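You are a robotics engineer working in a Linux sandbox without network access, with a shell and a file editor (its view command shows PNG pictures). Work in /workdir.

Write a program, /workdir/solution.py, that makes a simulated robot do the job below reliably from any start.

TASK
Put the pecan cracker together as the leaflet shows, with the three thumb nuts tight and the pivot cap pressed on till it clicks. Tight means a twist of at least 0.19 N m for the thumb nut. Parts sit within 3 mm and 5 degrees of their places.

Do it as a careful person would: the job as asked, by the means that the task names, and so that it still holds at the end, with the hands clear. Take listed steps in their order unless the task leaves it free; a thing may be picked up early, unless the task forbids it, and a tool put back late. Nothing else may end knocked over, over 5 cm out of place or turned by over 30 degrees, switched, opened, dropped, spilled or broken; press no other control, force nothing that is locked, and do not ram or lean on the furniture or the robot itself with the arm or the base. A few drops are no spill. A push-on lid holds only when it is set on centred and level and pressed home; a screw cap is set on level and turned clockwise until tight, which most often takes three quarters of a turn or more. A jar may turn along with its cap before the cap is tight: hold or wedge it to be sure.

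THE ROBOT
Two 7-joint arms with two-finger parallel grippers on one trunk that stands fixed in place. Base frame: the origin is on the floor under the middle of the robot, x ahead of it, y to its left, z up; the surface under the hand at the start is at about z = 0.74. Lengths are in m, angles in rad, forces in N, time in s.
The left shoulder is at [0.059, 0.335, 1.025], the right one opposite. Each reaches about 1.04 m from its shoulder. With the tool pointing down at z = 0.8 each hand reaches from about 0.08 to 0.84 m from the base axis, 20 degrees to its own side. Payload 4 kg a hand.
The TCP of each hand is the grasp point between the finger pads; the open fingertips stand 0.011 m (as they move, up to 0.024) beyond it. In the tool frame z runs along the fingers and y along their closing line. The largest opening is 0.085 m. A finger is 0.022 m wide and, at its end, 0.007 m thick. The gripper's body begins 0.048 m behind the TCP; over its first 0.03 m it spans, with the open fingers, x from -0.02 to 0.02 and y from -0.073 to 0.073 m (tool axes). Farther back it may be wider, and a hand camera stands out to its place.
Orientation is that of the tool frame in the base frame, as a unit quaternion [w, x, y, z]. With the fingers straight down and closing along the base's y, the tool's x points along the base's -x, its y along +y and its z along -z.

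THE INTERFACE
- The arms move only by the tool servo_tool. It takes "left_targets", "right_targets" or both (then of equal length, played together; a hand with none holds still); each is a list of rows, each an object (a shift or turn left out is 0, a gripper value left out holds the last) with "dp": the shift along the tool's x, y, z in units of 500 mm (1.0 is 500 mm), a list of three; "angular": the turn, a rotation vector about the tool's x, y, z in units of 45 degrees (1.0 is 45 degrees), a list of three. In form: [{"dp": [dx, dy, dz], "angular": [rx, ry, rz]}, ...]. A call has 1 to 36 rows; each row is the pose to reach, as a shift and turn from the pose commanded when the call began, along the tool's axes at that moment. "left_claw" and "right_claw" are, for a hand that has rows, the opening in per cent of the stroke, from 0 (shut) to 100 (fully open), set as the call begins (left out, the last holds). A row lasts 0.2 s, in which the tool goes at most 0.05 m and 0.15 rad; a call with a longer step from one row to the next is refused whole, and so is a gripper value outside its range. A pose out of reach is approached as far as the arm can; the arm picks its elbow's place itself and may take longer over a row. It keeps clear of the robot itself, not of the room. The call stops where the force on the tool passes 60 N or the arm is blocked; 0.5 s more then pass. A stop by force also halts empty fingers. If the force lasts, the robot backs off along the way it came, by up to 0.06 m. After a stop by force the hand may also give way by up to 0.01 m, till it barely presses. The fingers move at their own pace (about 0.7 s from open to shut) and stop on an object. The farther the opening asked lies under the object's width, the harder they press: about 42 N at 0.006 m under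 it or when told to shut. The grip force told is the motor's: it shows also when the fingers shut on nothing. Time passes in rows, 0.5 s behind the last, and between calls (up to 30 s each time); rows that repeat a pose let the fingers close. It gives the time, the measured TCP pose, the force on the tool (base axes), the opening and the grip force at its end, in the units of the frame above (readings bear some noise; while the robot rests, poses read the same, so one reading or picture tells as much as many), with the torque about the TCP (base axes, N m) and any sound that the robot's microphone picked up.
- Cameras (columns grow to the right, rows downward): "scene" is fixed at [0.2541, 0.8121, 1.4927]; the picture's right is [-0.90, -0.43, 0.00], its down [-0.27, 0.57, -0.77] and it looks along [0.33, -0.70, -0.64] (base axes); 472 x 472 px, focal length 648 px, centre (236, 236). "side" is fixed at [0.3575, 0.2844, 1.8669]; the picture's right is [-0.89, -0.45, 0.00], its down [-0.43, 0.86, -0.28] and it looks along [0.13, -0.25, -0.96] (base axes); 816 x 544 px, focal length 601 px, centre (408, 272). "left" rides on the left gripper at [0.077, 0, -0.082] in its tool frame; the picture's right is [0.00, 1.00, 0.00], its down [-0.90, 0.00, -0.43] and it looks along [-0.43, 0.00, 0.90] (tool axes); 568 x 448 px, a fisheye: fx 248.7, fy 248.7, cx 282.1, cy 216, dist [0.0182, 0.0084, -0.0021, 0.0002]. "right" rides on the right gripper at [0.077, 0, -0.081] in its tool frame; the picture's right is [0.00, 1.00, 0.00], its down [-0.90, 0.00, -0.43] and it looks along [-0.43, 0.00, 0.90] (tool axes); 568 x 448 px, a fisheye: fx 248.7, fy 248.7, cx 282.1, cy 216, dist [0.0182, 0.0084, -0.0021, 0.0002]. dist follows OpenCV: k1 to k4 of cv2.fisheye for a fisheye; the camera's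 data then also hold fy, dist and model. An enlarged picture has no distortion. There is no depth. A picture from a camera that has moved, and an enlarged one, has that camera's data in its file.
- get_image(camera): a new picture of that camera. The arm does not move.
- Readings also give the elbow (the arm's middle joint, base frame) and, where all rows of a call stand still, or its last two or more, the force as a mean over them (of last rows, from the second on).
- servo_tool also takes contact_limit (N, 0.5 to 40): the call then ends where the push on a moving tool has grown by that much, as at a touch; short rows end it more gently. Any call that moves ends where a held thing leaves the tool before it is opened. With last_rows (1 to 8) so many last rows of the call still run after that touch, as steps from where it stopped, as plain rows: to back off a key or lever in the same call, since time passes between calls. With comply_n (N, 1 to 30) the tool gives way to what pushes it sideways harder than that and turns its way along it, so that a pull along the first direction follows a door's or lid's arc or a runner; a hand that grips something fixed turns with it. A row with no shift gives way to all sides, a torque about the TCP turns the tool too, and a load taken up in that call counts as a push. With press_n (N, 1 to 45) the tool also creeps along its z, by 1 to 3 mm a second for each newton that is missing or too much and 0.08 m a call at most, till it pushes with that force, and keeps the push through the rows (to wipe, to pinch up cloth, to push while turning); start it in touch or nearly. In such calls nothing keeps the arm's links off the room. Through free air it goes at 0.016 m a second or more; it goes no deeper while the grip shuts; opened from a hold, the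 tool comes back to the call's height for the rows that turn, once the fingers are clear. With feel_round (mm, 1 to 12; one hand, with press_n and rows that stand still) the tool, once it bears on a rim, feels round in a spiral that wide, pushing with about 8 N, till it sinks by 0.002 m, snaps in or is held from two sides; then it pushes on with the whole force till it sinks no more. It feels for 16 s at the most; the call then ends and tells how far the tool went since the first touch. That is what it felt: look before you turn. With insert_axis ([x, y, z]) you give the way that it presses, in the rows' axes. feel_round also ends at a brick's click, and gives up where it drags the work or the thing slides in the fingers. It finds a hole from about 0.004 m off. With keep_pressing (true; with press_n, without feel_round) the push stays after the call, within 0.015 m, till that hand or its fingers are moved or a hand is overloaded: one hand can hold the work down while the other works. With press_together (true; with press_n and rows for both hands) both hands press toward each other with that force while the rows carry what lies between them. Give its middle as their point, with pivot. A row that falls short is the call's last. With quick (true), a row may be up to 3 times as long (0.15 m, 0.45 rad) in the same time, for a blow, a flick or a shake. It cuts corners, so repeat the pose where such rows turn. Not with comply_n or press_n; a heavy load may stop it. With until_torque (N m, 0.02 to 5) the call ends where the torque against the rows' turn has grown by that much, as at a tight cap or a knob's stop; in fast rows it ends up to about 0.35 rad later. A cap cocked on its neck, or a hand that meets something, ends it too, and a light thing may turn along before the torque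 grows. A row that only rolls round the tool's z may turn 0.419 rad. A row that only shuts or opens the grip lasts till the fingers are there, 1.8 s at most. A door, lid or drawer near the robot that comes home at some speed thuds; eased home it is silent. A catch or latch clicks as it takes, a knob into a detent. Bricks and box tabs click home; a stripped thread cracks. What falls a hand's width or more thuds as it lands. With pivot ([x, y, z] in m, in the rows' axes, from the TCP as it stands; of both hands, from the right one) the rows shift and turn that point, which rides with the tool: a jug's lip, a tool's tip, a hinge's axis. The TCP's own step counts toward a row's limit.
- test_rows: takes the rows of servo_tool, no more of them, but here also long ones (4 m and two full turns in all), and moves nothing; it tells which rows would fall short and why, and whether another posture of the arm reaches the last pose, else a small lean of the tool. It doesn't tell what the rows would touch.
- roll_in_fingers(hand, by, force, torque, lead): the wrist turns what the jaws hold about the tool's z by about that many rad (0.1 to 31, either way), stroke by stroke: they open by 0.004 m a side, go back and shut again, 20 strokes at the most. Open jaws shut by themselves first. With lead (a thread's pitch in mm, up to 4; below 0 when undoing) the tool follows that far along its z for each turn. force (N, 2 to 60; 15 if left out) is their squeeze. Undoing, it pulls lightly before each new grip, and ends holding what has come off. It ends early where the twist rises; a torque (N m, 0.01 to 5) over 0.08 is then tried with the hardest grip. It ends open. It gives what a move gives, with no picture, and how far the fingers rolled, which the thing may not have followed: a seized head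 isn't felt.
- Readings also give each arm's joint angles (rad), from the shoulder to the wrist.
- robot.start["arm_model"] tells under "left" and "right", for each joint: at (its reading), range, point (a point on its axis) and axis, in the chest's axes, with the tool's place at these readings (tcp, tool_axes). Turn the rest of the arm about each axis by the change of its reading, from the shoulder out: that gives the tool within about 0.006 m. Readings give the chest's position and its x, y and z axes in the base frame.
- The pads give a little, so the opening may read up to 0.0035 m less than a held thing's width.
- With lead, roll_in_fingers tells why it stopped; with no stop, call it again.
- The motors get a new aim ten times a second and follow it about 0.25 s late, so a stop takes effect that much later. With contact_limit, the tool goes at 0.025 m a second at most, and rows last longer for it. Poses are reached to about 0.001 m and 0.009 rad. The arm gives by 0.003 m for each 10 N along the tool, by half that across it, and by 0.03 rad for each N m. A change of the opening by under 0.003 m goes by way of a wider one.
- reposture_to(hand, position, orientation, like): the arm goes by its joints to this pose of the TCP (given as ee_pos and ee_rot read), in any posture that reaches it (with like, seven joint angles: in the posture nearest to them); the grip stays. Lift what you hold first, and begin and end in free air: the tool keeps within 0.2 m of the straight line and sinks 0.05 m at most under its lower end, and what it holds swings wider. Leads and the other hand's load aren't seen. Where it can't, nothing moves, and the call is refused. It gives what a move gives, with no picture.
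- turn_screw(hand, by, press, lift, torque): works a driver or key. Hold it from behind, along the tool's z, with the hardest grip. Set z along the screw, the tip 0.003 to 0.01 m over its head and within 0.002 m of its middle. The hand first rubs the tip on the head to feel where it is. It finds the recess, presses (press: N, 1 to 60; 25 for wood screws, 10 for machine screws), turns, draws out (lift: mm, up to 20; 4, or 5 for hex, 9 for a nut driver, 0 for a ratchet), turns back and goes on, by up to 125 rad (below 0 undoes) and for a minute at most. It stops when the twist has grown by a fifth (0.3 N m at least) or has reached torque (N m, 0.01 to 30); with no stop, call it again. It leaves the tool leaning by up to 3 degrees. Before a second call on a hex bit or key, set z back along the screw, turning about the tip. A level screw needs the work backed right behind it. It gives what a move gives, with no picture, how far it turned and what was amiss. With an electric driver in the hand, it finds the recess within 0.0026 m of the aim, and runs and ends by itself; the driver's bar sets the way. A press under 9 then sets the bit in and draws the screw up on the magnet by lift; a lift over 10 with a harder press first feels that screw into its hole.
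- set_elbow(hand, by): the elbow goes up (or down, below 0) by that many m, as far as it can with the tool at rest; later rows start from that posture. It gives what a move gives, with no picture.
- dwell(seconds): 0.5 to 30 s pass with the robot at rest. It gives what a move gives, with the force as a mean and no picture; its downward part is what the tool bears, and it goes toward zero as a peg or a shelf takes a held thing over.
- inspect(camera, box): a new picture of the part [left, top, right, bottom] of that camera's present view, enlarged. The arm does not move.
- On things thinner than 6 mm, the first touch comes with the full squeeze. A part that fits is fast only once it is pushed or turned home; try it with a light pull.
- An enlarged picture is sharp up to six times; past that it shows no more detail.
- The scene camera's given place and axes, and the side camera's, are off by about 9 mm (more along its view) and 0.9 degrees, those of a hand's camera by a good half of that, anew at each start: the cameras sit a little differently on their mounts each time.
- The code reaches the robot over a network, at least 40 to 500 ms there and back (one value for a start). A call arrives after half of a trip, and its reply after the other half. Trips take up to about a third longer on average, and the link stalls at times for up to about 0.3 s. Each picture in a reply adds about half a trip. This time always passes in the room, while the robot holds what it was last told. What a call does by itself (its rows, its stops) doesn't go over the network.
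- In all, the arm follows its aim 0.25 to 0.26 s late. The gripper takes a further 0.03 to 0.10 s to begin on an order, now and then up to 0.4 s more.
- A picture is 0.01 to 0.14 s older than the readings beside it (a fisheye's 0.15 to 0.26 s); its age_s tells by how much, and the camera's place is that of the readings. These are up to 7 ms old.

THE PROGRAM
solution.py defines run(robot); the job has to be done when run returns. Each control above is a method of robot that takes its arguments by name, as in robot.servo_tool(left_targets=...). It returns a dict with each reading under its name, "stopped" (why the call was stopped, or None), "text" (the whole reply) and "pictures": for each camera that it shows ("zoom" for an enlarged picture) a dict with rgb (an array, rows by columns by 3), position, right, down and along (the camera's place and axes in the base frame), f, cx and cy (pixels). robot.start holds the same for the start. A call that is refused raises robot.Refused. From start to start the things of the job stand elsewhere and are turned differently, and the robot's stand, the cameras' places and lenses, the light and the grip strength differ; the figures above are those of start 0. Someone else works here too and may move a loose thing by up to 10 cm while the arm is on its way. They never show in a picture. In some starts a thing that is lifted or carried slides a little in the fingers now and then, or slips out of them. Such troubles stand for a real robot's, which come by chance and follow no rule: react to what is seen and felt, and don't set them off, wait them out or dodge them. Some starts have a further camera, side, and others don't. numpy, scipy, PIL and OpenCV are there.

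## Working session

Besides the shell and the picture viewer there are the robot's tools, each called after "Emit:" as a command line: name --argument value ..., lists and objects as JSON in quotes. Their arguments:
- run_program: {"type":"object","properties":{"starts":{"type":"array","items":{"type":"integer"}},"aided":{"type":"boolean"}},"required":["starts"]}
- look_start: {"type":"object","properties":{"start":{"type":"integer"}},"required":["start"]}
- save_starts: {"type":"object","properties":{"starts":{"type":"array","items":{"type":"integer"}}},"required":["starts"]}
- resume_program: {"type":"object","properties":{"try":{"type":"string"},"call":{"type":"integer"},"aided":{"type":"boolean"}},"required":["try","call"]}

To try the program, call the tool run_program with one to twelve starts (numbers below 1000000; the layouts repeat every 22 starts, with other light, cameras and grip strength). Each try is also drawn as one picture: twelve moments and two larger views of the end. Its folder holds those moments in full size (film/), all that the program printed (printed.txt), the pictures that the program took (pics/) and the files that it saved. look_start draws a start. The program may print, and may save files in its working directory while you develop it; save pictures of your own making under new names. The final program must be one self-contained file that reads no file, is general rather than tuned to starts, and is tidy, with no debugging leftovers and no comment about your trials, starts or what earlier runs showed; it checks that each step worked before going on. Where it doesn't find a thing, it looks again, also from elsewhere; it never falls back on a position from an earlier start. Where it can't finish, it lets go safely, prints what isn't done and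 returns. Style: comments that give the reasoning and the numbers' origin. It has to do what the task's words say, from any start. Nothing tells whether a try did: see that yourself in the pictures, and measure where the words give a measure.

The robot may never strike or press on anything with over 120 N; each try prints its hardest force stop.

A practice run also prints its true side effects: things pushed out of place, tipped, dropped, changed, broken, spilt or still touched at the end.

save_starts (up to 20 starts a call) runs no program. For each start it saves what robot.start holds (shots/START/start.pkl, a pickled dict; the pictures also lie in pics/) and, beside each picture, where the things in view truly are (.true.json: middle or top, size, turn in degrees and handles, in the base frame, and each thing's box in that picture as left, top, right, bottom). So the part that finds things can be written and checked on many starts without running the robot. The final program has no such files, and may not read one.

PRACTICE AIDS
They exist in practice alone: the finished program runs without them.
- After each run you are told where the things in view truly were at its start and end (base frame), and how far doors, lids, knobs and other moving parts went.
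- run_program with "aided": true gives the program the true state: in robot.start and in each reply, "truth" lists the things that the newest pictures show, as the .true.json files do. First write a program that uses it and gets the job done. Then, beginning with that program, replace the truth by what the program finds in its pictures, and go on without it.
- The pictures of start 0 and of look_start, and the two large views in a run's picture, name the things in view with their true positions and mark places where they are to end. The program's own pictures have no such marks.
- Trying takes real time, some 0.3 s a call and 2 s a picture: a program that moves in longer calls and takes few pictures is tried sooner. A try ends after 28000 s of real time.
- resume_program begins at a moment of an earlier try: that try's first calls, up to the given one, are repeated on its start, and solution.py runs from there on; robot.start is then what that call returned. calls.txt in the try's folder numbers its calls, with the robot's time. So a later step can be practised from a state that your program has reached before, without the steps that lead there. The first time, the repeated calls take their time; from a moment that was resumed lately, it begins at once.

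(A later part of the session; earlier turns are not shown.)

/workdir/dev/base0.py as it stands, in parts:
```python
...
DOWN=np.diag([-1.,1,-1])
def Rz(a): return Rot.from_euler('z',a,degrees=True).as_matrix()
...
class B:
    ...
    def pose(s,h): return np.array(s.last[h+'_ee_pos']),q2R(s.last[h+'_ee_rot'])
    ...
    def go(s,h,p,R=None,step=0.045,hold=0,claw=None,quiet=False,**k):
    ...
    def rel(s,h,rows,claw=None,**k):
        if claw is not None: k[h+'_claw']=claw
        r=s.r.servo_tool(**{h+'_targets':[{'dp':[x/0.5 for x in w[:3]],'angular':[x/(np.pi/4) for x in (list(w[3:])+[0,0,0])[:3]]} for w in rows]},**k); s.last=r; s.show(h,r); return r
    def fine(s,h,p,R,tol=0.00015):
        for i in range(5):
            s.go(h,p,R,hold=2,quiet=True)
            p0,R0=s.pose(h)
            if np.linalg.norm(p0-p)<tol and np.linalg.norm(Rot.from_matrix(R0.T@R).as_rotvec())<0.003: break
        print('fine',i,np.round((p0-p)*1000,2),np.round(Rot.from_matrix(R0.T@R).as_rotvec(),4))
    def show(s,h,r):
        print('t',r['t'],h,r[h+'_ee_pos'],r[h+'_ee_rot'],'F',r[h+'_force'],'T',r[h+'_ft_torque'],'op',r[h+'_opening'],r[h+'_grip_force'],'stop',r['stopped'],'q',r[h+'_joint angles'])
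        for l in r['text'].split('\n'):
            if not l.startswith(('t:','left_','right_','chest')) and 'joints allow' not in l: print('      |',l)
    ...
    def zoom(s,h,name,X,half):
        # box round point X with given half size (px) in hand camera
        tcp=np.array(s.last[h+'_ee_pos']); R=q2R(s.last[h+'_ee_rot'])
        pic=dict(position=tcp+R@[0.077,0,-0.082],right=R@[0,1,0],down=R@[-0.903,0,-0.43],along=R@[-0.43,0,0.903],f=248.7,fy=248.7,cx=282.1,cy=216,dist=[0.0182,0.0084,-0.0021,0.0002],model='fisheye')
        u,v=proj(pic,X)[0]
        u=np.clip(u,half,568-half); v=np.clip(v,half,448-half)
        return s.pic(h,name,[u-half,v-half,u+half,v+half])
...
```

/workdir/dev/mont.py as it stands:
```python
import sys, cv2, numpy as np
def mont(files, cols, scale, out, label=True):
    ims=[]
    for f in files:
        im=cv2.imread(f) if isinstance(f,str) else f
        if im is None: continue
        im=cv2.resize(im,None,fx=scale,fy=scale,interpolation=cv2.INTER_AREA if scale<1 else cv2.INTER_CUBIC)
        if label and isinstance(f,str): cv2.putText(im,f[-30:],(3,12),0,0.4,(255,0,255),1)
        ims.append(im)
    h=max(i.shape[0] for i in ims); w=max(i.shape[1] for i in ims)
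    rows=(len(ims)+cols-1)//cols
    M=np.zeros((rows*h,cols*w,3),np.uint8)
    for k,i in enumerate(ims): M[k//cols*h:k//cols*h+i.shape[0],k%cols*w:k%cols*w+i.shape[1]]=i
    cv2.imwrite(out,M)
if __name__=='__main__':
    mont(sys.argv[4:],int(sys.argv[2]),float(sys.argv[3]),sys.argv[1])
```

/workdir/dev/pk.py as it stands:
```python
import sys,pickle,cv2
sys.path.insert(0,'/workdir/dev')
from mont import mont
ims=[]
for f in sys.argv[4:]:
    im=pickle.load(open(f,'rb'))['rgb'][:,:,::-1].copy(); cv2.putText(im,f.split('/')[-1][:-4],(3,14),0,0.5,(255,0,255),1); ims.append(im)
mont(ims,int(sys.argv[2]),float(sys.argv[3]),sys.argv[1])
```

View /workdir/out/m1.png

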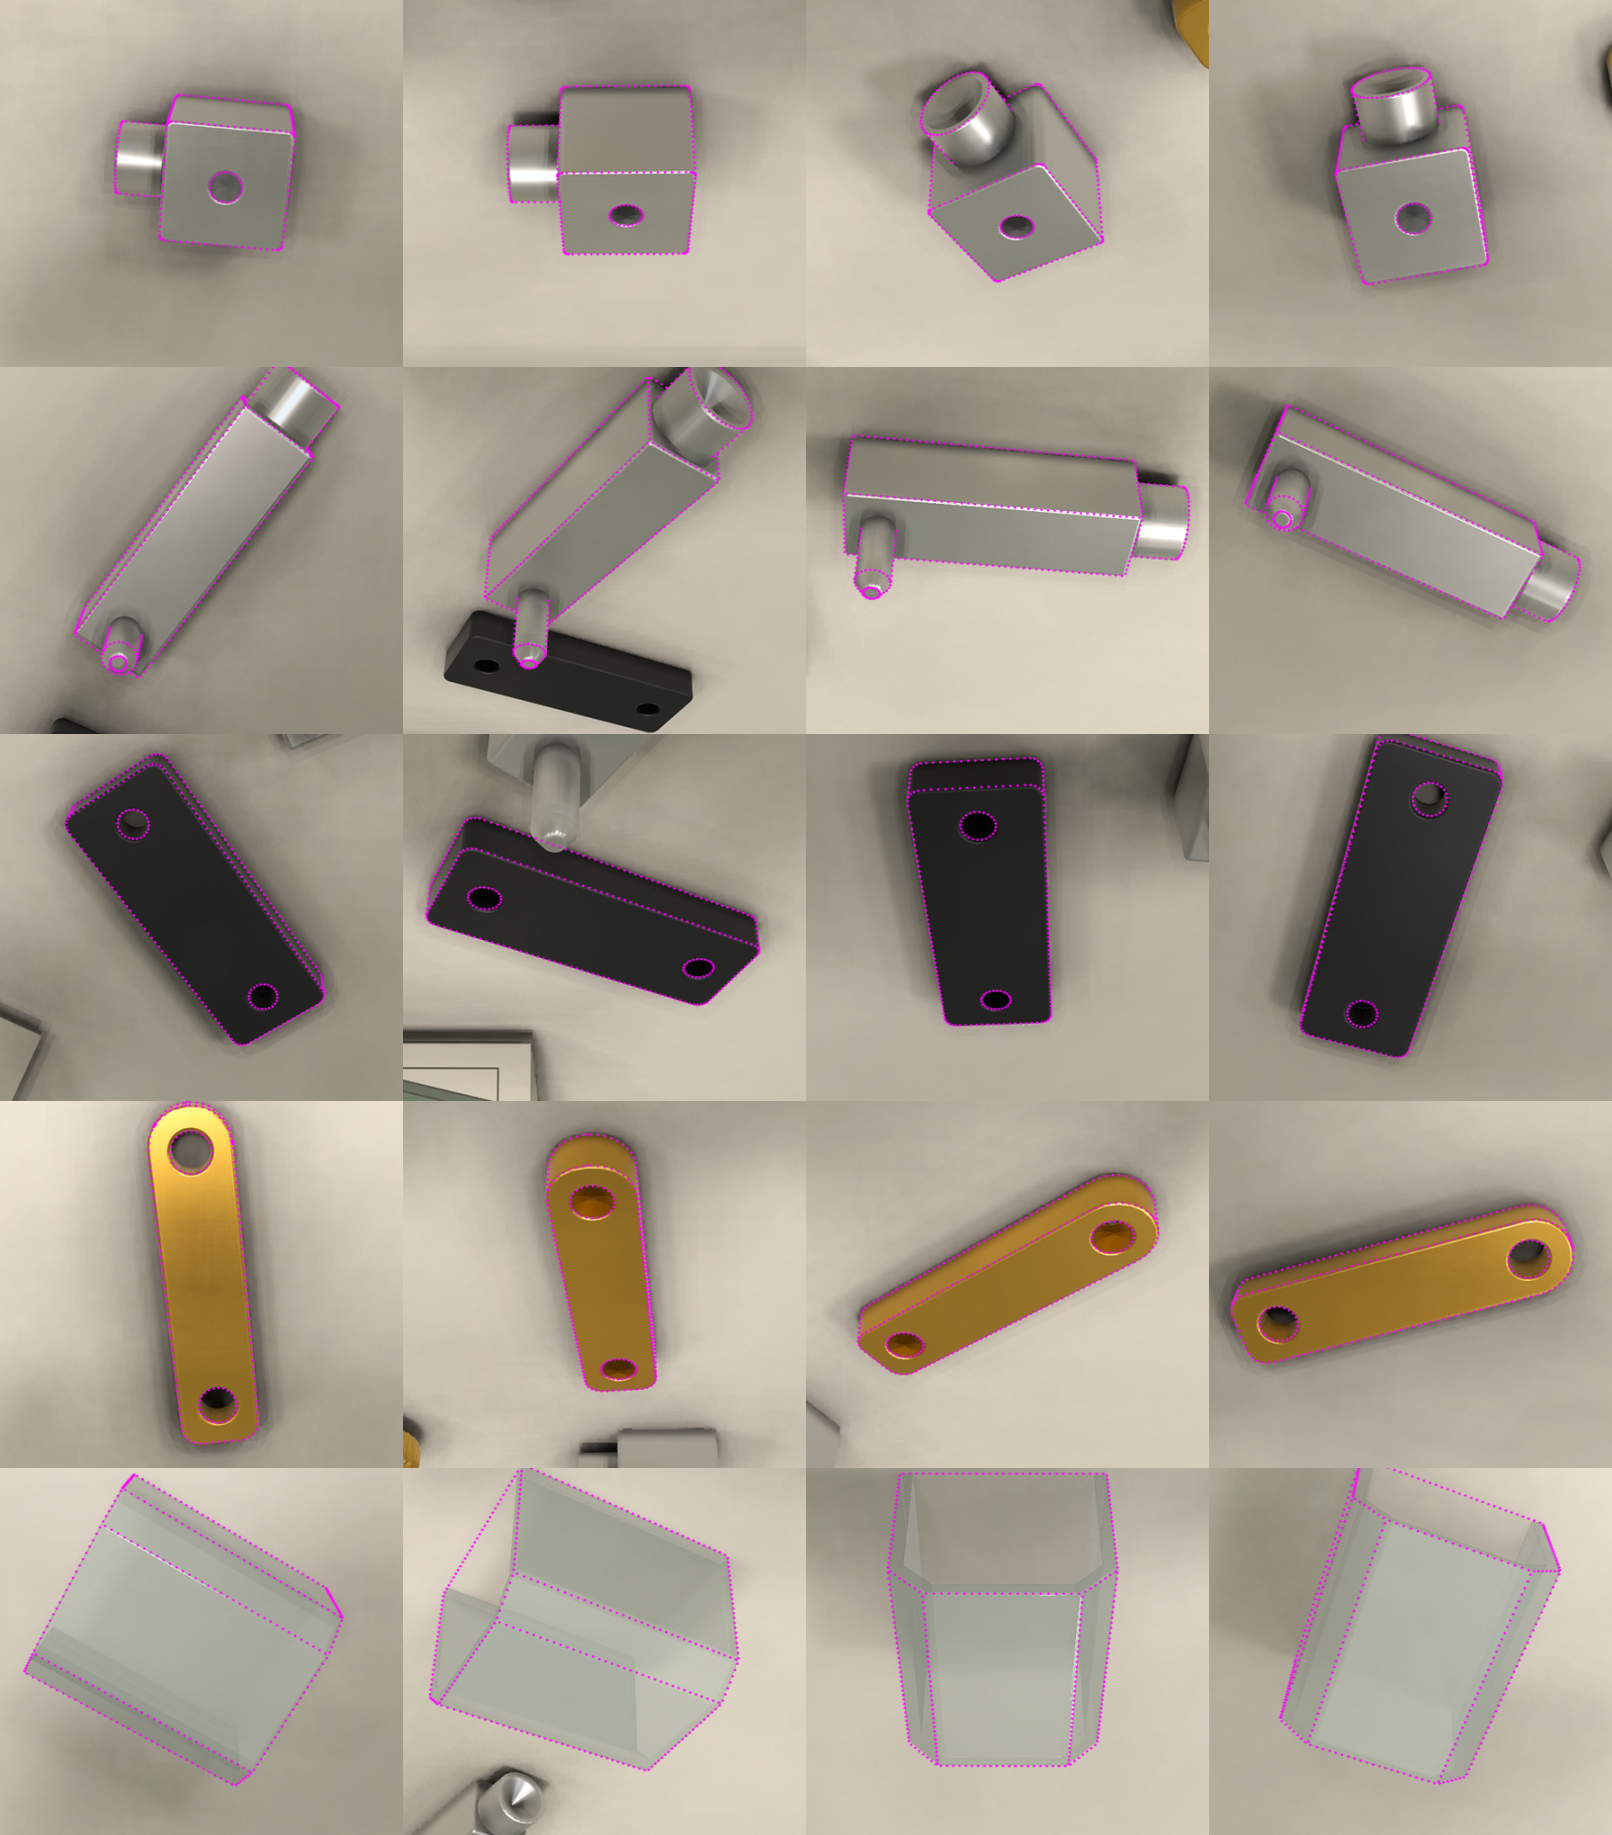

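View /workdir/out/m2.png

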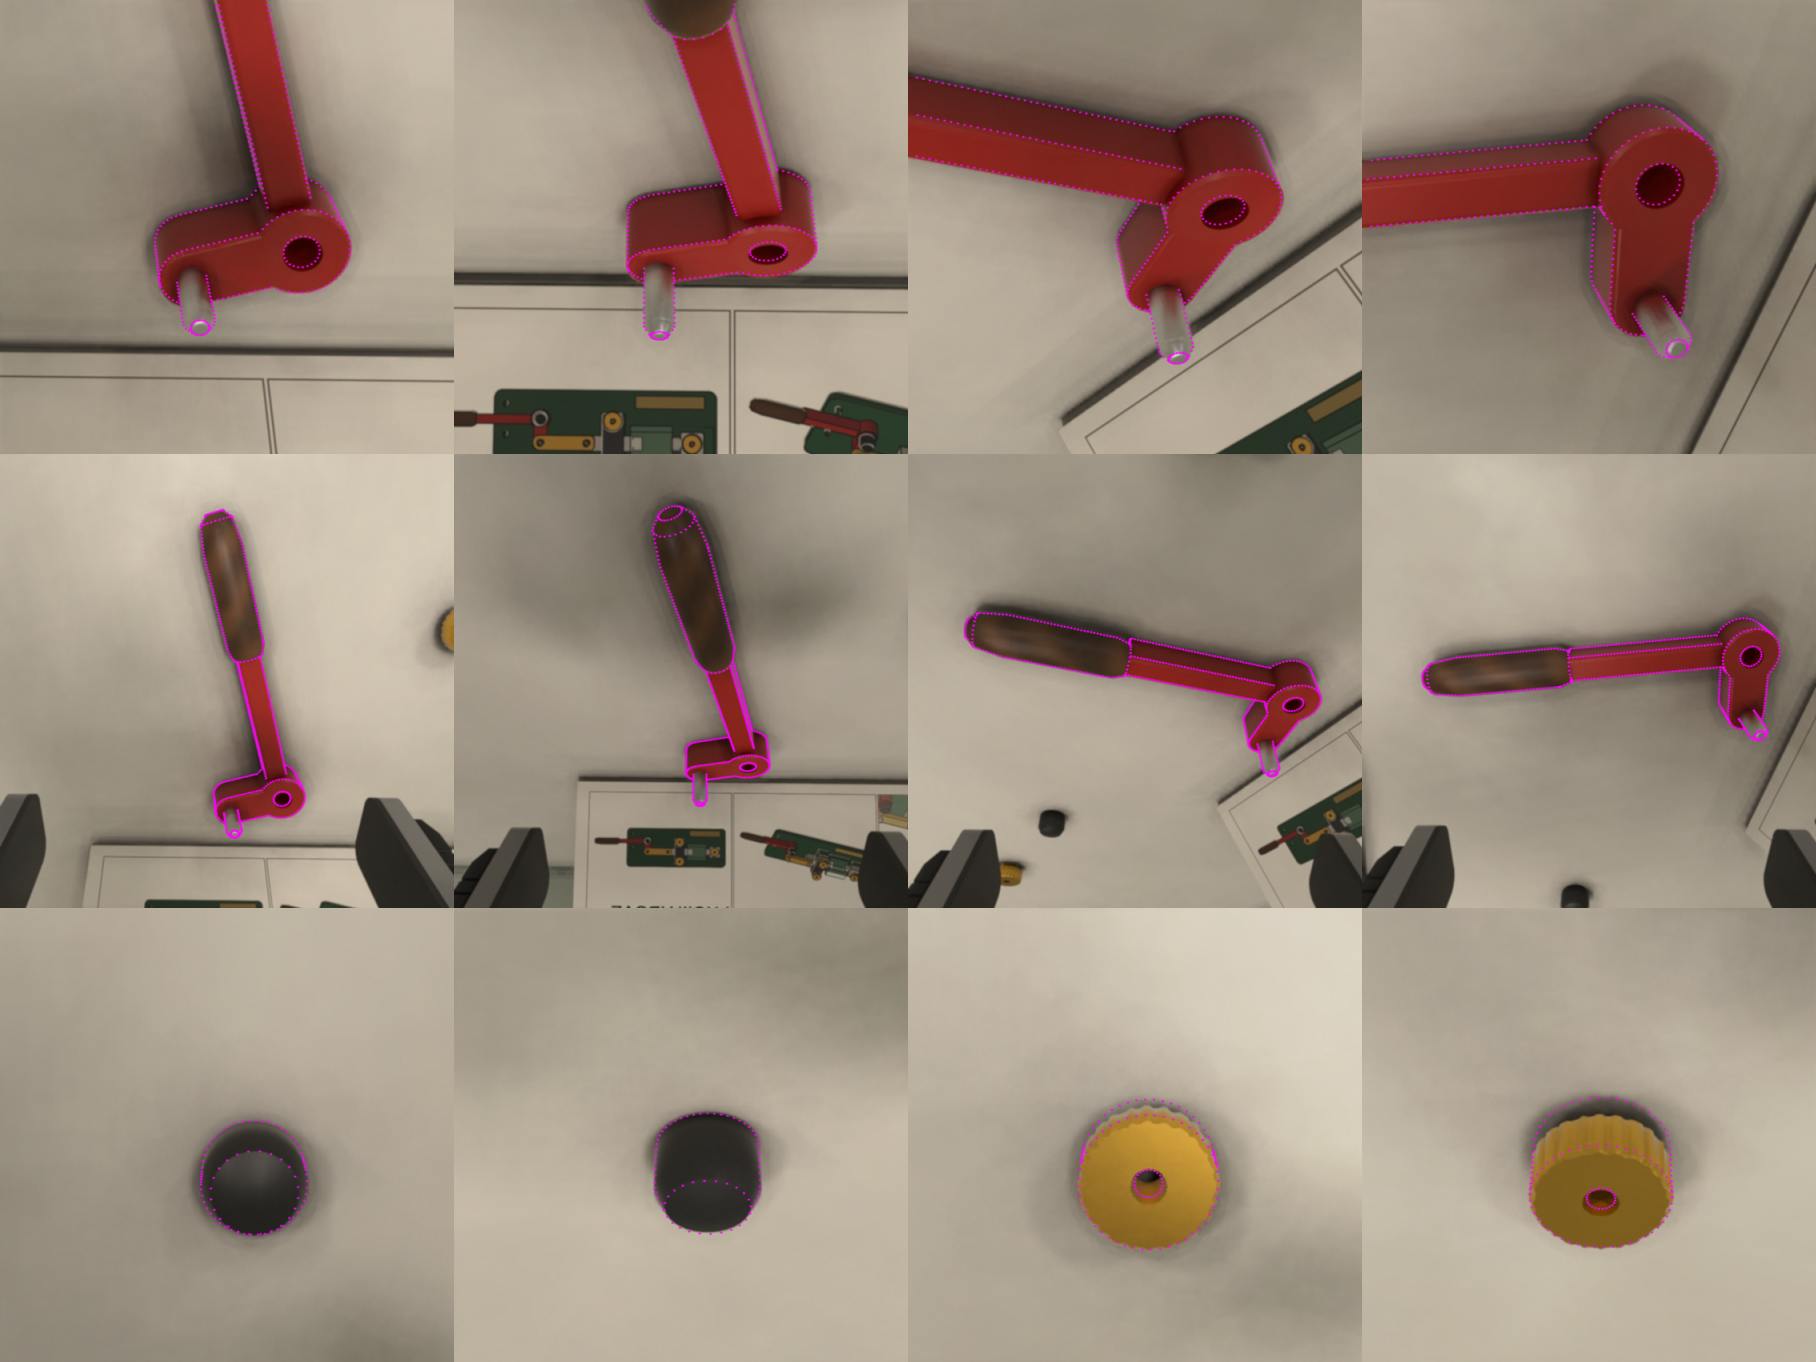

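```bash
cd /workdir; cat > dev/exp1.py <<'E'
BEDP=np.array([0.45024,0.03787,0.74]); BEDY=78.99
def bp(x,y,z): return BEDP+Rz(BEDY)@np.array([x,y,z])/1000
def tip(w): return (11+np.sqrt(56.7**2-(37-(85-w)/2)**2)-43)/1000
def inhand(b,h,name,half=70):
    p,R=b.pose(h); return b.zoom(h,name,p+R@[0,0,0.018],half)
def pick(b,h,X,psi,w,name):
    # X: fingertip place
    R=Rz(psi)@DOWN; X=np.array(X)+[0,0,tip(w)]
    b.go(h,[X[0],X[1],0.88],R,claw=(w+14)/0.85,quiet=True)
    b.fine(h,X+[0,0,0.03],R); b.fine(h,X,R)
    b.rel(h,[[0,0,0]]*3,claw=0)
    b.rel(h,[[0,0,-0.01],[0,0,-0.03],[0,0,-0.06],[0,0,-0.1]]+[[0,0,-0.1]]*4)
    inhand(b,h,name+'_held')
def place(b,h,X,psi,w,above,name,release=True,limit=6):
    R=Rz(psi)@DOWN; X=np.array(X)+[0,0,tip(w)]
    b.go(h,[X[0],X[1],0.88],R,quiet=True)
    b.fine(h,X+[0,0,above],R)
    inhand(b,h,name+'_above')
    n=int(above/0.004)+1
    r=b.rel(h,[[0,0,(above+0.002)*(i+1)/n] for i in range(n)],contact_limit=limit)
    print('   off',np.round((b.pose(h)[0]-X)*1000,2))
    if release:
        b.rel(h,[[0,0,0]]*3,claw=(w+7)/0.85)
        b.rel(h,[[0,0,-0.02],[0,0,-0.05],[0,0,-0.05]])
        b.zoom(h,name+'_done',X-[0,0,0.02],70)
        b.rel(h,[[0,0,-0.04]])
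E
cat dev/base0.py dev/exp1.py > solution.py; cat >> solution.py <<'E'
def run(robot):
    b=B(robot); h='left'
    b.go('right',[0.45,-0.45,1.05],DOWN)
    for claw in (0,35,55,90):
        b.go(h,[0.45,0.3,0.775],Rz(60)@DOWN,claw=claw,hold=4)
        b.rel(h,[[0,0,0.001*i] for i in range(1,30)],contact_limit=3)
        b.rel(h,[[0,0,0]]*3)
    b.go(h,[0.45,0.3,0.88])
    pick(b,h,[0.7114,0.0808,0.751],91.15,30,'anv')
    place(b,h,bp(-113,12,14+11),BEDY+180,30,0.045,'anv')
    pick(b,h,[0.697,-0.007,0.746],60,26,'nut')
    place(b,h,bp(-113,12,40+6),120,26,0.018,'nut',release=False,limit=3)
    inhand(b,h,'nut_on')
    for i in range(3):
        r=robot.roll_in_fingers(hand=h,by=6.28,force=15,torque=0.25,lead=1); b.last=r; b.show(h,r)
        inhand(b,h,'nut_roll%d'%i)
E
```

```text
(no output)
```

Emit:
run_program --starts '[21]' --aided true

```text
start 21: the program ran to its end; ended at 151 s after 71 calls; force stops 0; side effects: ck nut2 is still touched; picture: runs/008_start21/film.png
truly, at the start (base frame, m): cracker bed middle [0.45, 0.038, 0.769], turned 79.0 degrees; anvil block middle [0.711, 0.075, 0.753], turned -89.0 degrees; ram middle [0.697, 0.241, 0.76], turned -37.0 degrees; keeper plate middle [0.784, 0.229, 0.745], turned -27.0 degrees; cracker lever middle [0.728, -0.129, 0.76], turned -164.0 degrees; connecting bar middle [0.621, 0.062, 0.745], turned -174.0 degrees; shell guard middle [0.578, 0.286, 0.76], turned -120.0 degrees; thumb nut middle [0.745, -0.4, 0.747], turned 119.0 degrees; thumb nut middle [0.412, -0.254, 0.747], turned -97.0 degrees; thumb nut middle [0.697, -0.007, 0.747], turned -21.0 degrees; pivot cap middle [0.744, -0.291, 0.748], turned 109.0 degrees; parts tray middle [0.55, -0.29, 0.745],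 turned -90.0 degrees
truly, at the end (base frame, m): cracker bed middle [0.45, 0.038, 0.769], turned 79.0 degrees; anvil block middle [0.418, -0.065, 0.767], turned 79.0 degrees; ram middle [0.697, 0.241, 0.76], turned -37.0 degrees; keeper plate middle [0.784, 0.229, 0.745], turned -27.0 degrees; cracker lever middle [0.728, -0.129, 0.76], turned -164.0 degrees; connecting bar middle [0.621, 0.062, 0.745], turned -174.0 degrees; shell guard middle [0.578, 0.286, 0.76], turned -120.0 degrees; thumb nut middle [0.745, -0.4, 0.747], turned 119.0 degrees; thumb nut middle [0.412, -0.254, 0.747], turned -97.0 degrees; thumb nut middle [0.416, -0.071, 0.793], turned 149.0 degrees; pivot cap middle [0.744, -0.291, 0.748], turned 109.0 degrees; parts tray middle [0.55, -0.29, 0.745], turned -90.0 degrees
 [0.004, 0.773, 0.634, 0.0] F [0.1, -0.2, 0.3] T [-0.01, -0.01, -0.02] op 0.0372 0.0 stop None q [1.045, 0.827, 0.351, 1.525, -0.347, 0.843, -1.941]
t 74.9 left [0.417, -0.0695, 0.8377] [0.002, 0.773, 0.635, -0.003] F [0.4, -0.1, 0.0] T [0.0, -0.02, 0.0] op 0.0372 0.0 stop None q [1.054, 0.756, 0.375, 1.489, -0.321, 0.956, -1.96]
t 76.4 left [0.4168, -0.0692, 0.879] [0.003, 0.773, 0.635, -0.003] F [0.2, -0.1, 0.2] T [-0.02, -0.02, -0.01] op 0.0372 0.1 stop None q [1.063, 0.7, 0.393, 1.443, -0.297, 1.052, -1.981]
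fine 4 [0.2 0.3 0.7] [-0.0042 -0.0047  0.    ]
fine 4 [-0.4 -0.3  0.3] [-0.0023  0.0079  0.    ]
t 99.7 left [0.6966, -0.0072, 0.7704] [0.004, -0.5, 0.866, 0.001] F [0.2, 0.2, 0.4] T [0.03, -0.01, 0.01] op 0.0254 37.8 stop None q [0.483, 1.333, -0.038, 0.38, 0.045, 1.428, 1.597]
t 102.5 left [0.6939, -0.009, 0.8704] [0.004, -0.5, 0.866, 0.001] F [1.0, -0.5, -0.6] T [0.03, 0.02, -0.03] op 0.0254 37.7 stop None q [0.492, 1.34, -0.026, 0.042, 0.035, 1.758, 1.604]
fine 4 [0.12 0.36 0.1 ] [ 0.0042 -0.0047  0.0044]
t 114.8 left [0.4173, -0.0716, 0.822] [0.003, 0.867, -0.498, 0.001] F [-0.2, 0.0, -1.2] T [0.01, 0.0, 0.04] op 0.0254 37.4 stop stopped in row 4 (left hand): the force on the tool changed by as much as was asked; the commanded pose now lies on the row's line, as far along as the tool got q [0.99, 0.77, 0.258, 1.492, -0.234, 0.906, 0.386]
      | stopped in row 4 (left hand): the force on the tool changed by as much as was asked; the commanded pose now lies on the row's line, as far along as the tool got
   off [ 0.42 -0.84 11.8 ]
t 145.3 left [0.4156, -0.0701, 0.8247] [-0.001, -0.688, 0.725, -0.001] F [-0.2, 0.8, 1.1] T [0.03, -0.01, 0.01] op 0.0 30.2 stop the grip shut on nothing q [0.805, 0.761, -0.061, 1.485, 0.051, 0.895, 0.742]
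      | fingers rolled: 4.363
      | strokes: 3
      | stopped: the grip shut on nothing
t 147.9 left [0.4156, -0.0702, 0.8247] [-0.001, -0.688, 0.725, -0.001] F [-0.6, -0.2, -0.3] T [0.0, 0.02, 0.0] op 0.0 30.4 stop the jaws are shut, and hold nothing q [0.805, 0.761, -0.061, 1.485, 0.051, 0.895, 0.742]
      | fingers rolled: 0.0
      | strokes: 0
      | stopped: the jaws are shut, and hold nothing
t 150.7 left [0.4156, -0.0702, 0.8247] [-0.001, -0.688, 0.725, -0.001] F [0.0, 0.2, 0.3] T [0.0, 0.02, -0.06] op 0.0 30.7 stop the jaws are shut, and hold nothing q [0.805, 0.761, -0.061, 1.485, 0.051, 0.895, 0.742]
      | fingers rolled: 0.0
      | strokes: 0
      | stopped: the jaws are shut, and hold nothing
```

```bash
cd /workdir; R=runs/008_start21; cut -c1-330 $R/printed.txt | sed 's/ q \[.*//' | head -60; python3 dev/pk.py out/m1.png 3 1 $R/anv_{held,above,done}.pkl $R/nut_{held,above,on,roll0,roll1,roll2}.pkl
```

```text
t 1.7 right [0.4495, -0.4514, 1.0495] [0.002, -0.001, 1.0, 0.003] F [-0.4, 0.1, 0.0] T [0.02, -0.03, -0.01] op 0.0853 0.0 stop None
t 4.9 left [0.4505, 0.2995, 0.7752] [-0.001, -0.502, 0.865, 0.0] F [0.1, 0.1, -0.7] T [0.0, 0.0, 0.0] op 0.0002 30.1 stop None
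t 8.2 left [0.4508, 0.3004, 0.764] [-0.001, -0.502, 0.865, 0.0] F [-0.4, 0.5, -0.4] T [0.01, 0.02, 0.01] op 0.0002 30.7 stop stopped in row 13 (left hand): the force on the tool changed by as much as was asked; the commanded pose now lies on the row's line, as far along as the tool got
      | stopped in row 13 (left hand): the force on the tool changed by as much as was asked; the commanded pose now lies on the row's line, as far along as the tool got
t 9.6 left [0.4509, 0.3005, 0.764] [-0.001, -0.502, 0.865, 0.0] F [0.8, 0.6, 0.2] T [0.02, 0.0, 0.01] op 0.0002 30.2 stop None
t 11.4 left [0.4484, 0.3004, 0.7752] [0.003, -0.498, 0.867, 0.001] F [0.3, 0.3, -1.2] T [-0.01, 0.01, 0.0] op 0.0302 0.0 stop None
t 14.9 left [0.4493, 0.2995, 0.7636] [0.003, -0.498, 0.867, 0.001] F [-0.8, -0.8, 1.8] T [-0.02, -0.03, 0.0] op 0.0302 0.0 stop stopped in row 14 (left hand): the force on the tool changed by as much as was asked; the commanded pose now lies on the row's line, as far along as the tool got
      | stopped in row 14 (left hand): the force on the tool changed by as much as was asked; the commanded pose now lies on the row's line, as far along as the tool got
t 16.3 left [0.4494, 0.2996, 0.7636] [0.003, -0.498, 0.867, 0.001] F [-0.7, 0.6, 0.4] T [-0.01, 0.0, 0.01] op 0.0302 0.0 stop None
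t 18.1 left [0.45, 0.2999, 0.775] [-0.002, -0.498, 0.867, 0.001] F [-0.2, -0.2, -0.7] T [-0.02, -0.02, 0.01] op 0.0468 0.0 stop None
t 22.0 left [0.4495, 0.2998, 0.7615] [-0.002, -0.498, 0.867, 0.001] F [-0.3, 0.4, 0.9] T [-0.01, -0.03, -0.02] op 0.0468 0.0 stop stopped in row 16 (left hand): the force on the tool changed by as much as was asked; the commanded pose now lies on the row's line, as far along as the tool got
      | stopped in row 16 (left hand): the force on the tool changed by as much as was asked; the commanded pose now lies on the row's line, as far along as the tool got
t 23.4 left [0.4496, 0.2998, 0.7615] [-0.002, -0.498, 0.867, 0.001] F [-0.2, -0.5, -0.3] T [0.04, 0.03, 0.0] op 0.0468 0.1 stop None
t 25.2 left [0.4501, 0.3007, 0.7742] [-0.002, -0.501, 0.865, 0.001] F [0.0, 0.6, -0.7] T [0.01, -0.02, 0.01] op 0.0767 0.0 stop None
t 30.4 left [0.4504, 0.3008, 0.7542] [-0.001, -0.501, 0.865, 0.0] F [-0.3, 0.2, 0.9] T [-0.05, -0.02, -0.04] op 0.0767 0.1 stop stopped in row 22 (left hand): the force on the tool changed by as much as was asked; the commanded pose now lies on the row's line, as far along as the tool got
      | stopped in row 22 (left hand): the force on the tool changed by as much as was asked; the commanded pose now lies on the row's line, as far along as the tool got
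t 31.8 left [0.4504, 0.3007, 0.7542] [-0.002, -0.501, 0.865, 0.001] F [0.2, 0.1, 0.2] T [-0.01, -0.02, -0.02] op 0.0767 0.2 stop None
t 33.1 left [0.4491, 0.2998, 0.8794] [0.003, -0.501, 0.865, -0.005] F [-0.3, 0.3, -0.6] T [-0.01, -0.01, 0.0] op 0.0767 0.1 stop None
fine 4 [ 0.4 -0.1  0. ] [-0.0029  0.0028 -0.0003]
fine 4 [-0.3 -0.3  0.4] [-0.0042 -0.0043 -0.0003]
t 51.5 left [0.7109, 0.0805, 0.7752] [0.0, 0.714, -0.7, 0.003] F [-0.9, 0.1, -0.5] T [-0.05, 0.03, 0.0] op 0.0299 37.7 stop None
t 53.9 left [0.7105, 0.0826, 0.8764] [0.0, 0.714, -0.7, 0.003] F [0.6, -0.1, -2.2] T [-0.01, 0.0, -0.01] op 0.0299 37.9 stop None
fine 4 [-0.38  0.26  0.5 ] [ 0.0062  0.0051 -0.0048]
t 71.0 left [0.4167, -0.0704, 0.7892] [0.003, 0.773, 0.634, -0.001] F [-1.6, 0.6, 2.9] T [0.06, 0.1, 0.05] op 0.0299 38.1 stop None
   off [-0.18  0.36  0.3 ]
t 73.5 left [0.4166, -0.0702, 0.7892] [0.004, 0.773, 0.634, 0.0] F [0.1, -0.2, 0.3] T [-0.01, -0.01, -0.02] op 0.0372 0.0 stop None
t 74.9 left [0.417, -0.0695, 0.8377] [0.002, 0.773, 0.635, -0.003] F [0.4, -0.1, 0.0] T [0.0, -0.02, 0.0] op 0.0372 0.0 stop None
t 76.4 left [0.4168, -0.0692, 0.879] [0.003, 0.773, 0.635, -0.003] F [0.2, -0.1, 0.2] T [-0.02, -0.02, -0.01] op 0.0372 0.1 stop None
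fine 4 [0.2 0.3 0.7] [-0.0042 -0.0047  0.    ]
fine 4 [-0.4 -0.3  0.3] [-0.0023  0.0079  0.    ]
t 99.7 left [0.6966, -0.0072, 0.7704] [0.004, -0.5, 0.866, 0.001] F [0.2, 0.2, 0.4] T [0.03, -0.01, 0.01] op 0.0254 37.8 stop None
t 102.5 left [0.6939, -0.009, 0.8704] [0.004, -0.5, 0.866, 0.001] F [1.0, -0.5, -0.6] T [0.03, 0.02, -0.03] op 0.0254 37.7 stop None
fine 4 [0.12 0.36 0.1 ] [ 0.0042 -0.0047  0.0044]
t 114.8 left [0.4173, -0.0716, 0.822] [0.003, 0.867, -0.498, 0.001] F [-0.2, 0.0, -1.2] T [0.01, 0.0, 0.04] op 0.0254 37.4 stop stopped in row 4 (left hand): the force on the tool changed by as much as was asked; the commanded pose now lies on the row's line, as far along as the tool got
      | stopped in row 4 (left hand): the force on the tool changed by as much as was asked; the commanded pose now lies on the row's line, as far along as the tool got
   off [ 0.42 -0.84 11.8 ]
t 145.3 left [0.4156, -0.0701, 0.8247] [-0.001, -0.688, 0.725, -0.001] F [-0.2, 0.8, 1.1] T [0.03, -0.01, 0.01] op 0.0 30.2 stop the grip shut on nothing
      | fingers rolled: 4.363
      | strokes: 3
      | stopped: the grip shut on nothing
t 147.9 left [0.4156, -0.0702, 0.8247] [-0.001, -0.688, 0.725, -0.001] F [-0.6, -0.2, -0.3] T [0.0, 0.02, 0.0] op 0.0 30.4 stop the jaws are shut, and hold nothing
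      | fingers rolled: 0.0
      | strokes: 0
      | stopped: the jaws are shut, and hold nothing
t 150.7 left [0.4156, -0.0702, 0.8247] [-0.001, -0.688, 0.725, -0.001] F [0.0, 0.2, 0.3] T [0.0, 0.02, -0.06] op 0.0 30.7 stop the jaws are shut, and hold nothing
      | fingers rolled: 0.0
      | strokes: 0
      | stopped: the jaws are shut, and hold nothing
```

View /workdir/out/m1.png

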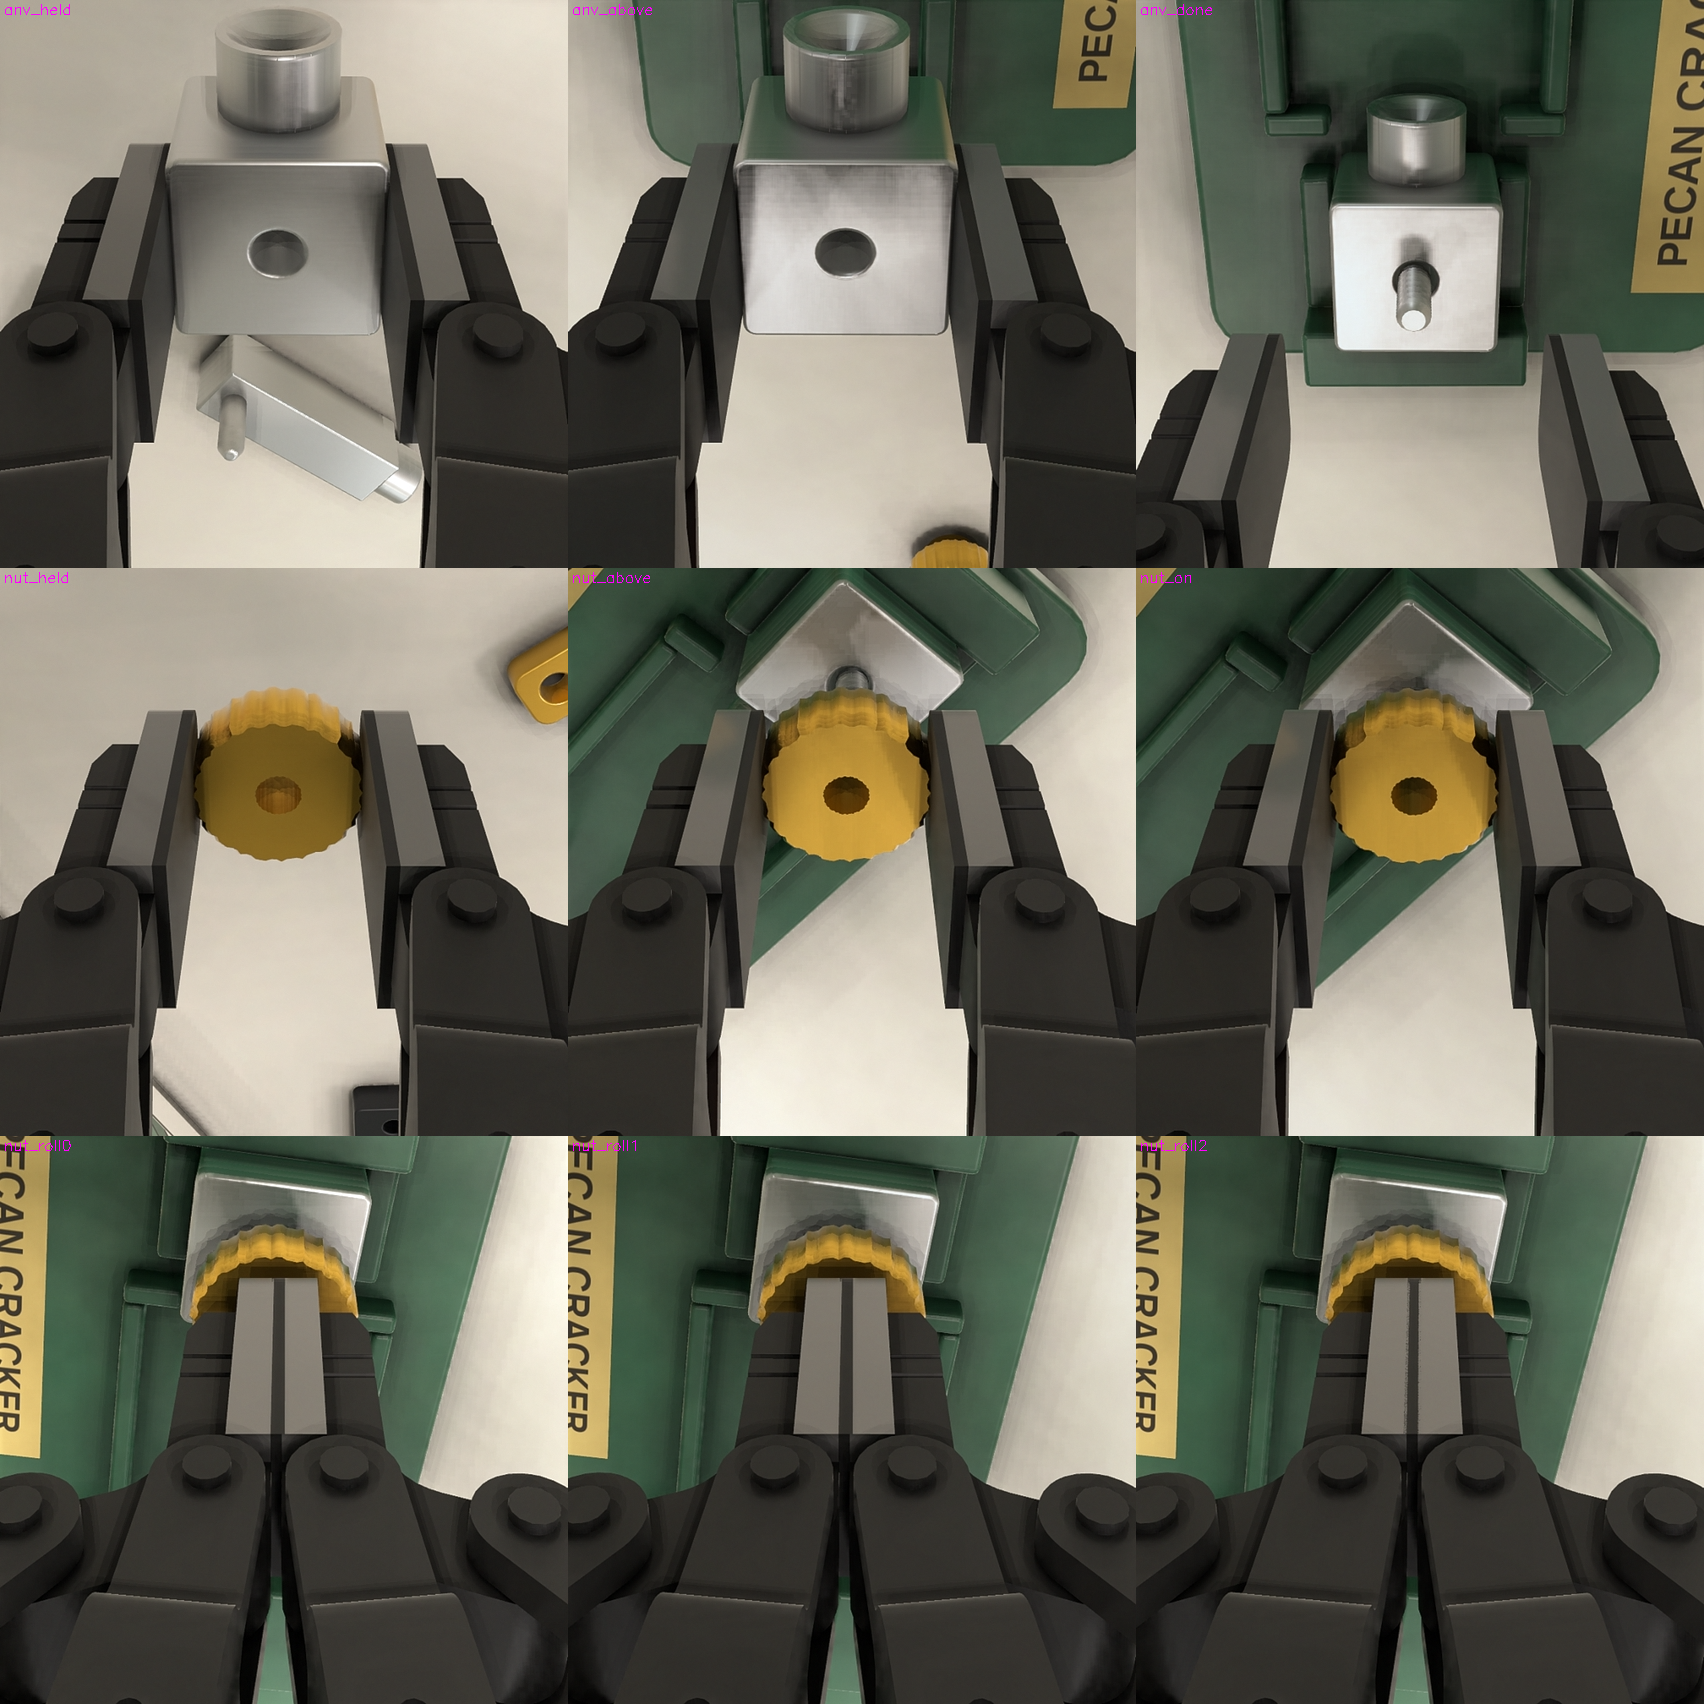

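```bash
cd /workdir; cat dev/base0.py dev/exp1.py > solution.py; cat >> solution.py <<'E'
def run(robot):
    b=B(robot); h='left'
    R=Rz(90)@DOWN
    b.go(h,[0.5,0.2,0.9],R,hold=5)
    p0,R0=b.pose(h); cmd=np.zeros(3)
    def step(d,hold=2,n=1,**k):
        nonlocal cmd
        d=np.array(d)/1000
        r=robot.servo_tool(left_targets=[{'dp':list(R0.T@d/0.5*(i+1)/n)} for i in range(n)]+[{'dp':list(R0.T@d/0.5)}]*hold,**k); b.last=r
        cmd=cmd+d; p,Rr=b.pose(h)
        print('d',d*1000,'err',np.round((p-p0-cmd)*1000,1),np.round(Rot.from_matrix(Rr@R0.T).as_rotvec()*1000),r[h+'_joint angles'])
    for i in range(2): step([0,0,0])
    for i in range(8): step([0.3,0,0])
    for i in range(8): step([-0.3,0,0])
    for i in range(6): step([0,0.3,0])
    for i in range(4): step([0,0,-1])
    for i in range(3): step([0,0,-10],n=3)
    for i in range(3): step([0,0,10],n=3)
    for i in range(3): step([0,0,-10],n=3,contact_limit=5)
    for i in range(3): step([0,0,10],n=3,contact_limit=5)
    step([0,0,-40],n=2,hold=0)
    for i in range(3): step([0,0,0],hold=0)
    step([0,0,40],n=2,hold=0)
    for i in range(3): step([0,0,0],hold=0)
E
```

```text
(no output)
```

Emit:
run_program --starts '[21]'

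```text
start 21: the program ran to its end; ended at 73 s after 49 calls; force stops 0; side effects: none; picture: runs/009_start21/film.png
truly, at the start (base frame, m): cracker bed middle [0.45, 0.038, 0.769], turned 79.0 degrees; anvil block middle [0.711, 0.075, 0.753], turned -89.0 degrees; ram middle [0.697, 0.241, 0.76], turned -37.0 degrees; keeper plate middle [0.784, 0.229, 0.745], turned -27.0 degrees; cracker lever middle [0.728, -0.129, 0.76], turned -164.0 degrees; connecting bar middle [0.621, 0.062, 0.745], turned -174.0 degrees; shell guard middle [0.578, 0.286, 0.76], turned -120.0 degrees; thumb nut middle [0.745, -0.4, 0.747], turned 119.0 degrees; thumb nut middle [0.412, -0.254, 0.747], turned -97.0 degrees; thumb nut middle [0.697, -0.007, 0.747], turned -21.0 degrees; pivot cap middle [0.744, -0.291, 0.748], turned 109.0 degrees; parts tray middle [0.55, -0.29, 0.745], turned -90.0 degrees
truly, at the end (base frame, m): cracker bed middle [0.45, 0.038, 0.769], turned 79.0 degrees; anvil block middle [0.711, 0.075, 0.753], turned -89.0 degrees; ram middle [0.697, 0.241, 0.76], turned -37.0 degrees; keeper plate middle [0.784, 0.229, 0.745], turned -27.0 degrees; cracker lever middle [0.728, -0.129, 0.76], turned -164.0 degrees; connecting bar middle [0.621, 0.062, 0.745], turned -174.0 degrees; shell guard middle [0.578, 0.286, 0.76], turned -120.0 degrees; thumb nut middle [0.745, -0.4, 0.747], turned 119.0 degrees; thumb nut middle [0.412, -0.254, 0.747], turned -97.0 degrees; thumb nut middle [0.697, -0.007, 0.747], turned -21.0 degrees; pivot cap middle [0.744, -0.291, 0.748], turned 109.0 degrees; parts tray middle [0.55, -0.29, 0.745], turned -90.0 degrees
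.188, 0.963, 1.115]
d [0.  0.3 0. ] err [-0.7  0.1 -1.2] [0. 0. 0.] [0.079, 0.532, -0.305, 1.681, 0.19, 0.962, 1.115]
d [ 0.  0. -1.] err [-1.5 -0.5 -1. ] [0. 0. 0.] [0.08, 0.532, -0.305, 1.684, 0.19, 0.958, 1.114]
d [ 0.  0. -1.] err [-0.7 -0.3 -1.2] [0. 0. 0.] [0.079, 0.534, -0.304, 1.682, 0.19, 0.956, 1.114]
d [ 0.  0. -1.] err [-0.7 -0.  -1.3] [0. 0. 0.] [0.079, 0.536, -0.304, 1.684, 0.192, 0.953, 1.114]
d [ 0.  0. -1.] err [-0.7 -0.2 -1.2] [0. 0. 0.] [0.079, 0.538, -0.304, 1.686, 0.192, 0.951, 1.114]
d [  0.   0. -10.] err [-0.8  0.5 -0.8] [0. 0. 0.] [0.08, 0.552, -0.3, 1.7, 0.199, 0.923, 1.108]
d [  0.   0. -10.] err [-1.4  0.3 -0. ] [0. 0. 0.] [0.084, 0.564, -0.297, 1.714, 0.204, 0.899, 1.103]
d [  0.   0. -10.] err [-1.1 -0.2 -0.1] [0. 0. 0.] [0.089, 0.579, -0.291, 1.723, 0.211, 0.873, 1.096]
d [ 0.  0. 10.] err [-0.4  0.4 -0.9] [0. 0. 0.] [0.084, 0.565, -0.297, 1.71, 0.206, 0.897, 1.103]
d [ 0.  0. 10.] err [-0.4 -0.4 -0.9] [0. 0. 0.] [0.082, 0.552, -0.302, 1.698, 0.199, 0.923, 1.107]
d [ 0.  0. 10.] err [-1.   0.8 -0.5] [0. 0. 0.] [0.075, 0.536, -0.305, 1.686, 0.194, 0.951, 1.114]
d [  0.   0. -10.] err [-1.1  0.8 -0.3] [0. 0. 0.] [0.079, 0.55, -0.302, 1.7, 0.199, 0.925, 1.108]
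d [  0.   0. -10.] err [-1.3  0.3  0.1] [0. 0. 0.] [0.084, 0.564, -0.298, 1.712, 0.206, 0.899, 1.101]
d [  0.   0. -10.] err [-1.2 -0.  -0.5] [0. 0. 0.] [0.086, 0.579, -0.295, 1.724, 0.213, 0.871, 1.096]
d [ 0.  0. 10.] err [-0.4 -0.   0.2] [0. 0. 0.] [0.082, 0.565, -0.3, 1.709, 0.206, 0.899, 1.101]
d [ 0.  0. 10.] err [ 0.1 -0.1 -0.4] [0. 0. 0.] [0.079, 0.552, -0.304, 1.696, 0.201, 0.925, 1.107]
d [ 0.  0. 10.] err [-0.2  0.2 -0.6] [0. 0. 0.] [0.077, 0.538, -0.309, 1.682, 0.195, 0.953, 1.112]
d [  0.   0. -40.] err [-0.6 -0.3 -1. ] [0. 0. 0.] [0.089, 0.599, -0.291, 1.733, 0.222, 0.845, 1.087]
d [0. 0. 0.] err [-0.8 -0.1 -0.5] [-0.  0. -1.] [0.089, 0.597, -0.291, 1.735, 0.222, 0.845, 1.087]
d [0. 0. 0.] err [-0.9 -0.2 -0.6] [-0.  0. -1.] [0.089, 0.597, -0.291, 1.735, 0.222, 0.845, 1.087]
d [0. 0. 0.] err [-0.9 -0.2 -0.6] [-0.  0. -1.] [0.089, 0.597, -0.291, 1.735, 0.222, 0.845, 1.087]
d [ 0.  0. 40.] err [-0.9  0.5 -0.7] [-0.  0. -1.] [0.073, 0.538, -0.312, 1.686, 0.197, 0.951, 1.11]
d [0. 0. 0.] err [-0.6  0.4 -1.1] [-0.  0. -1.] [0.073, 0.538, -0.312, 1.684, 0.197, 0.951, 1.11]
d [0. 0. 0.] err [-0.6  0.4 -1. ] [-0.  0. -1.] [0.073, 0.538, -0.312, 1.686, 0.197, 0.951, 1.11]
d [0. 0. 0.] err [-0.6  0.4 -1. ] [-0.  0. -1.] [0.073, 0.538, -0.312, 1.686, 0.197, 0.951, 1.11]
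```

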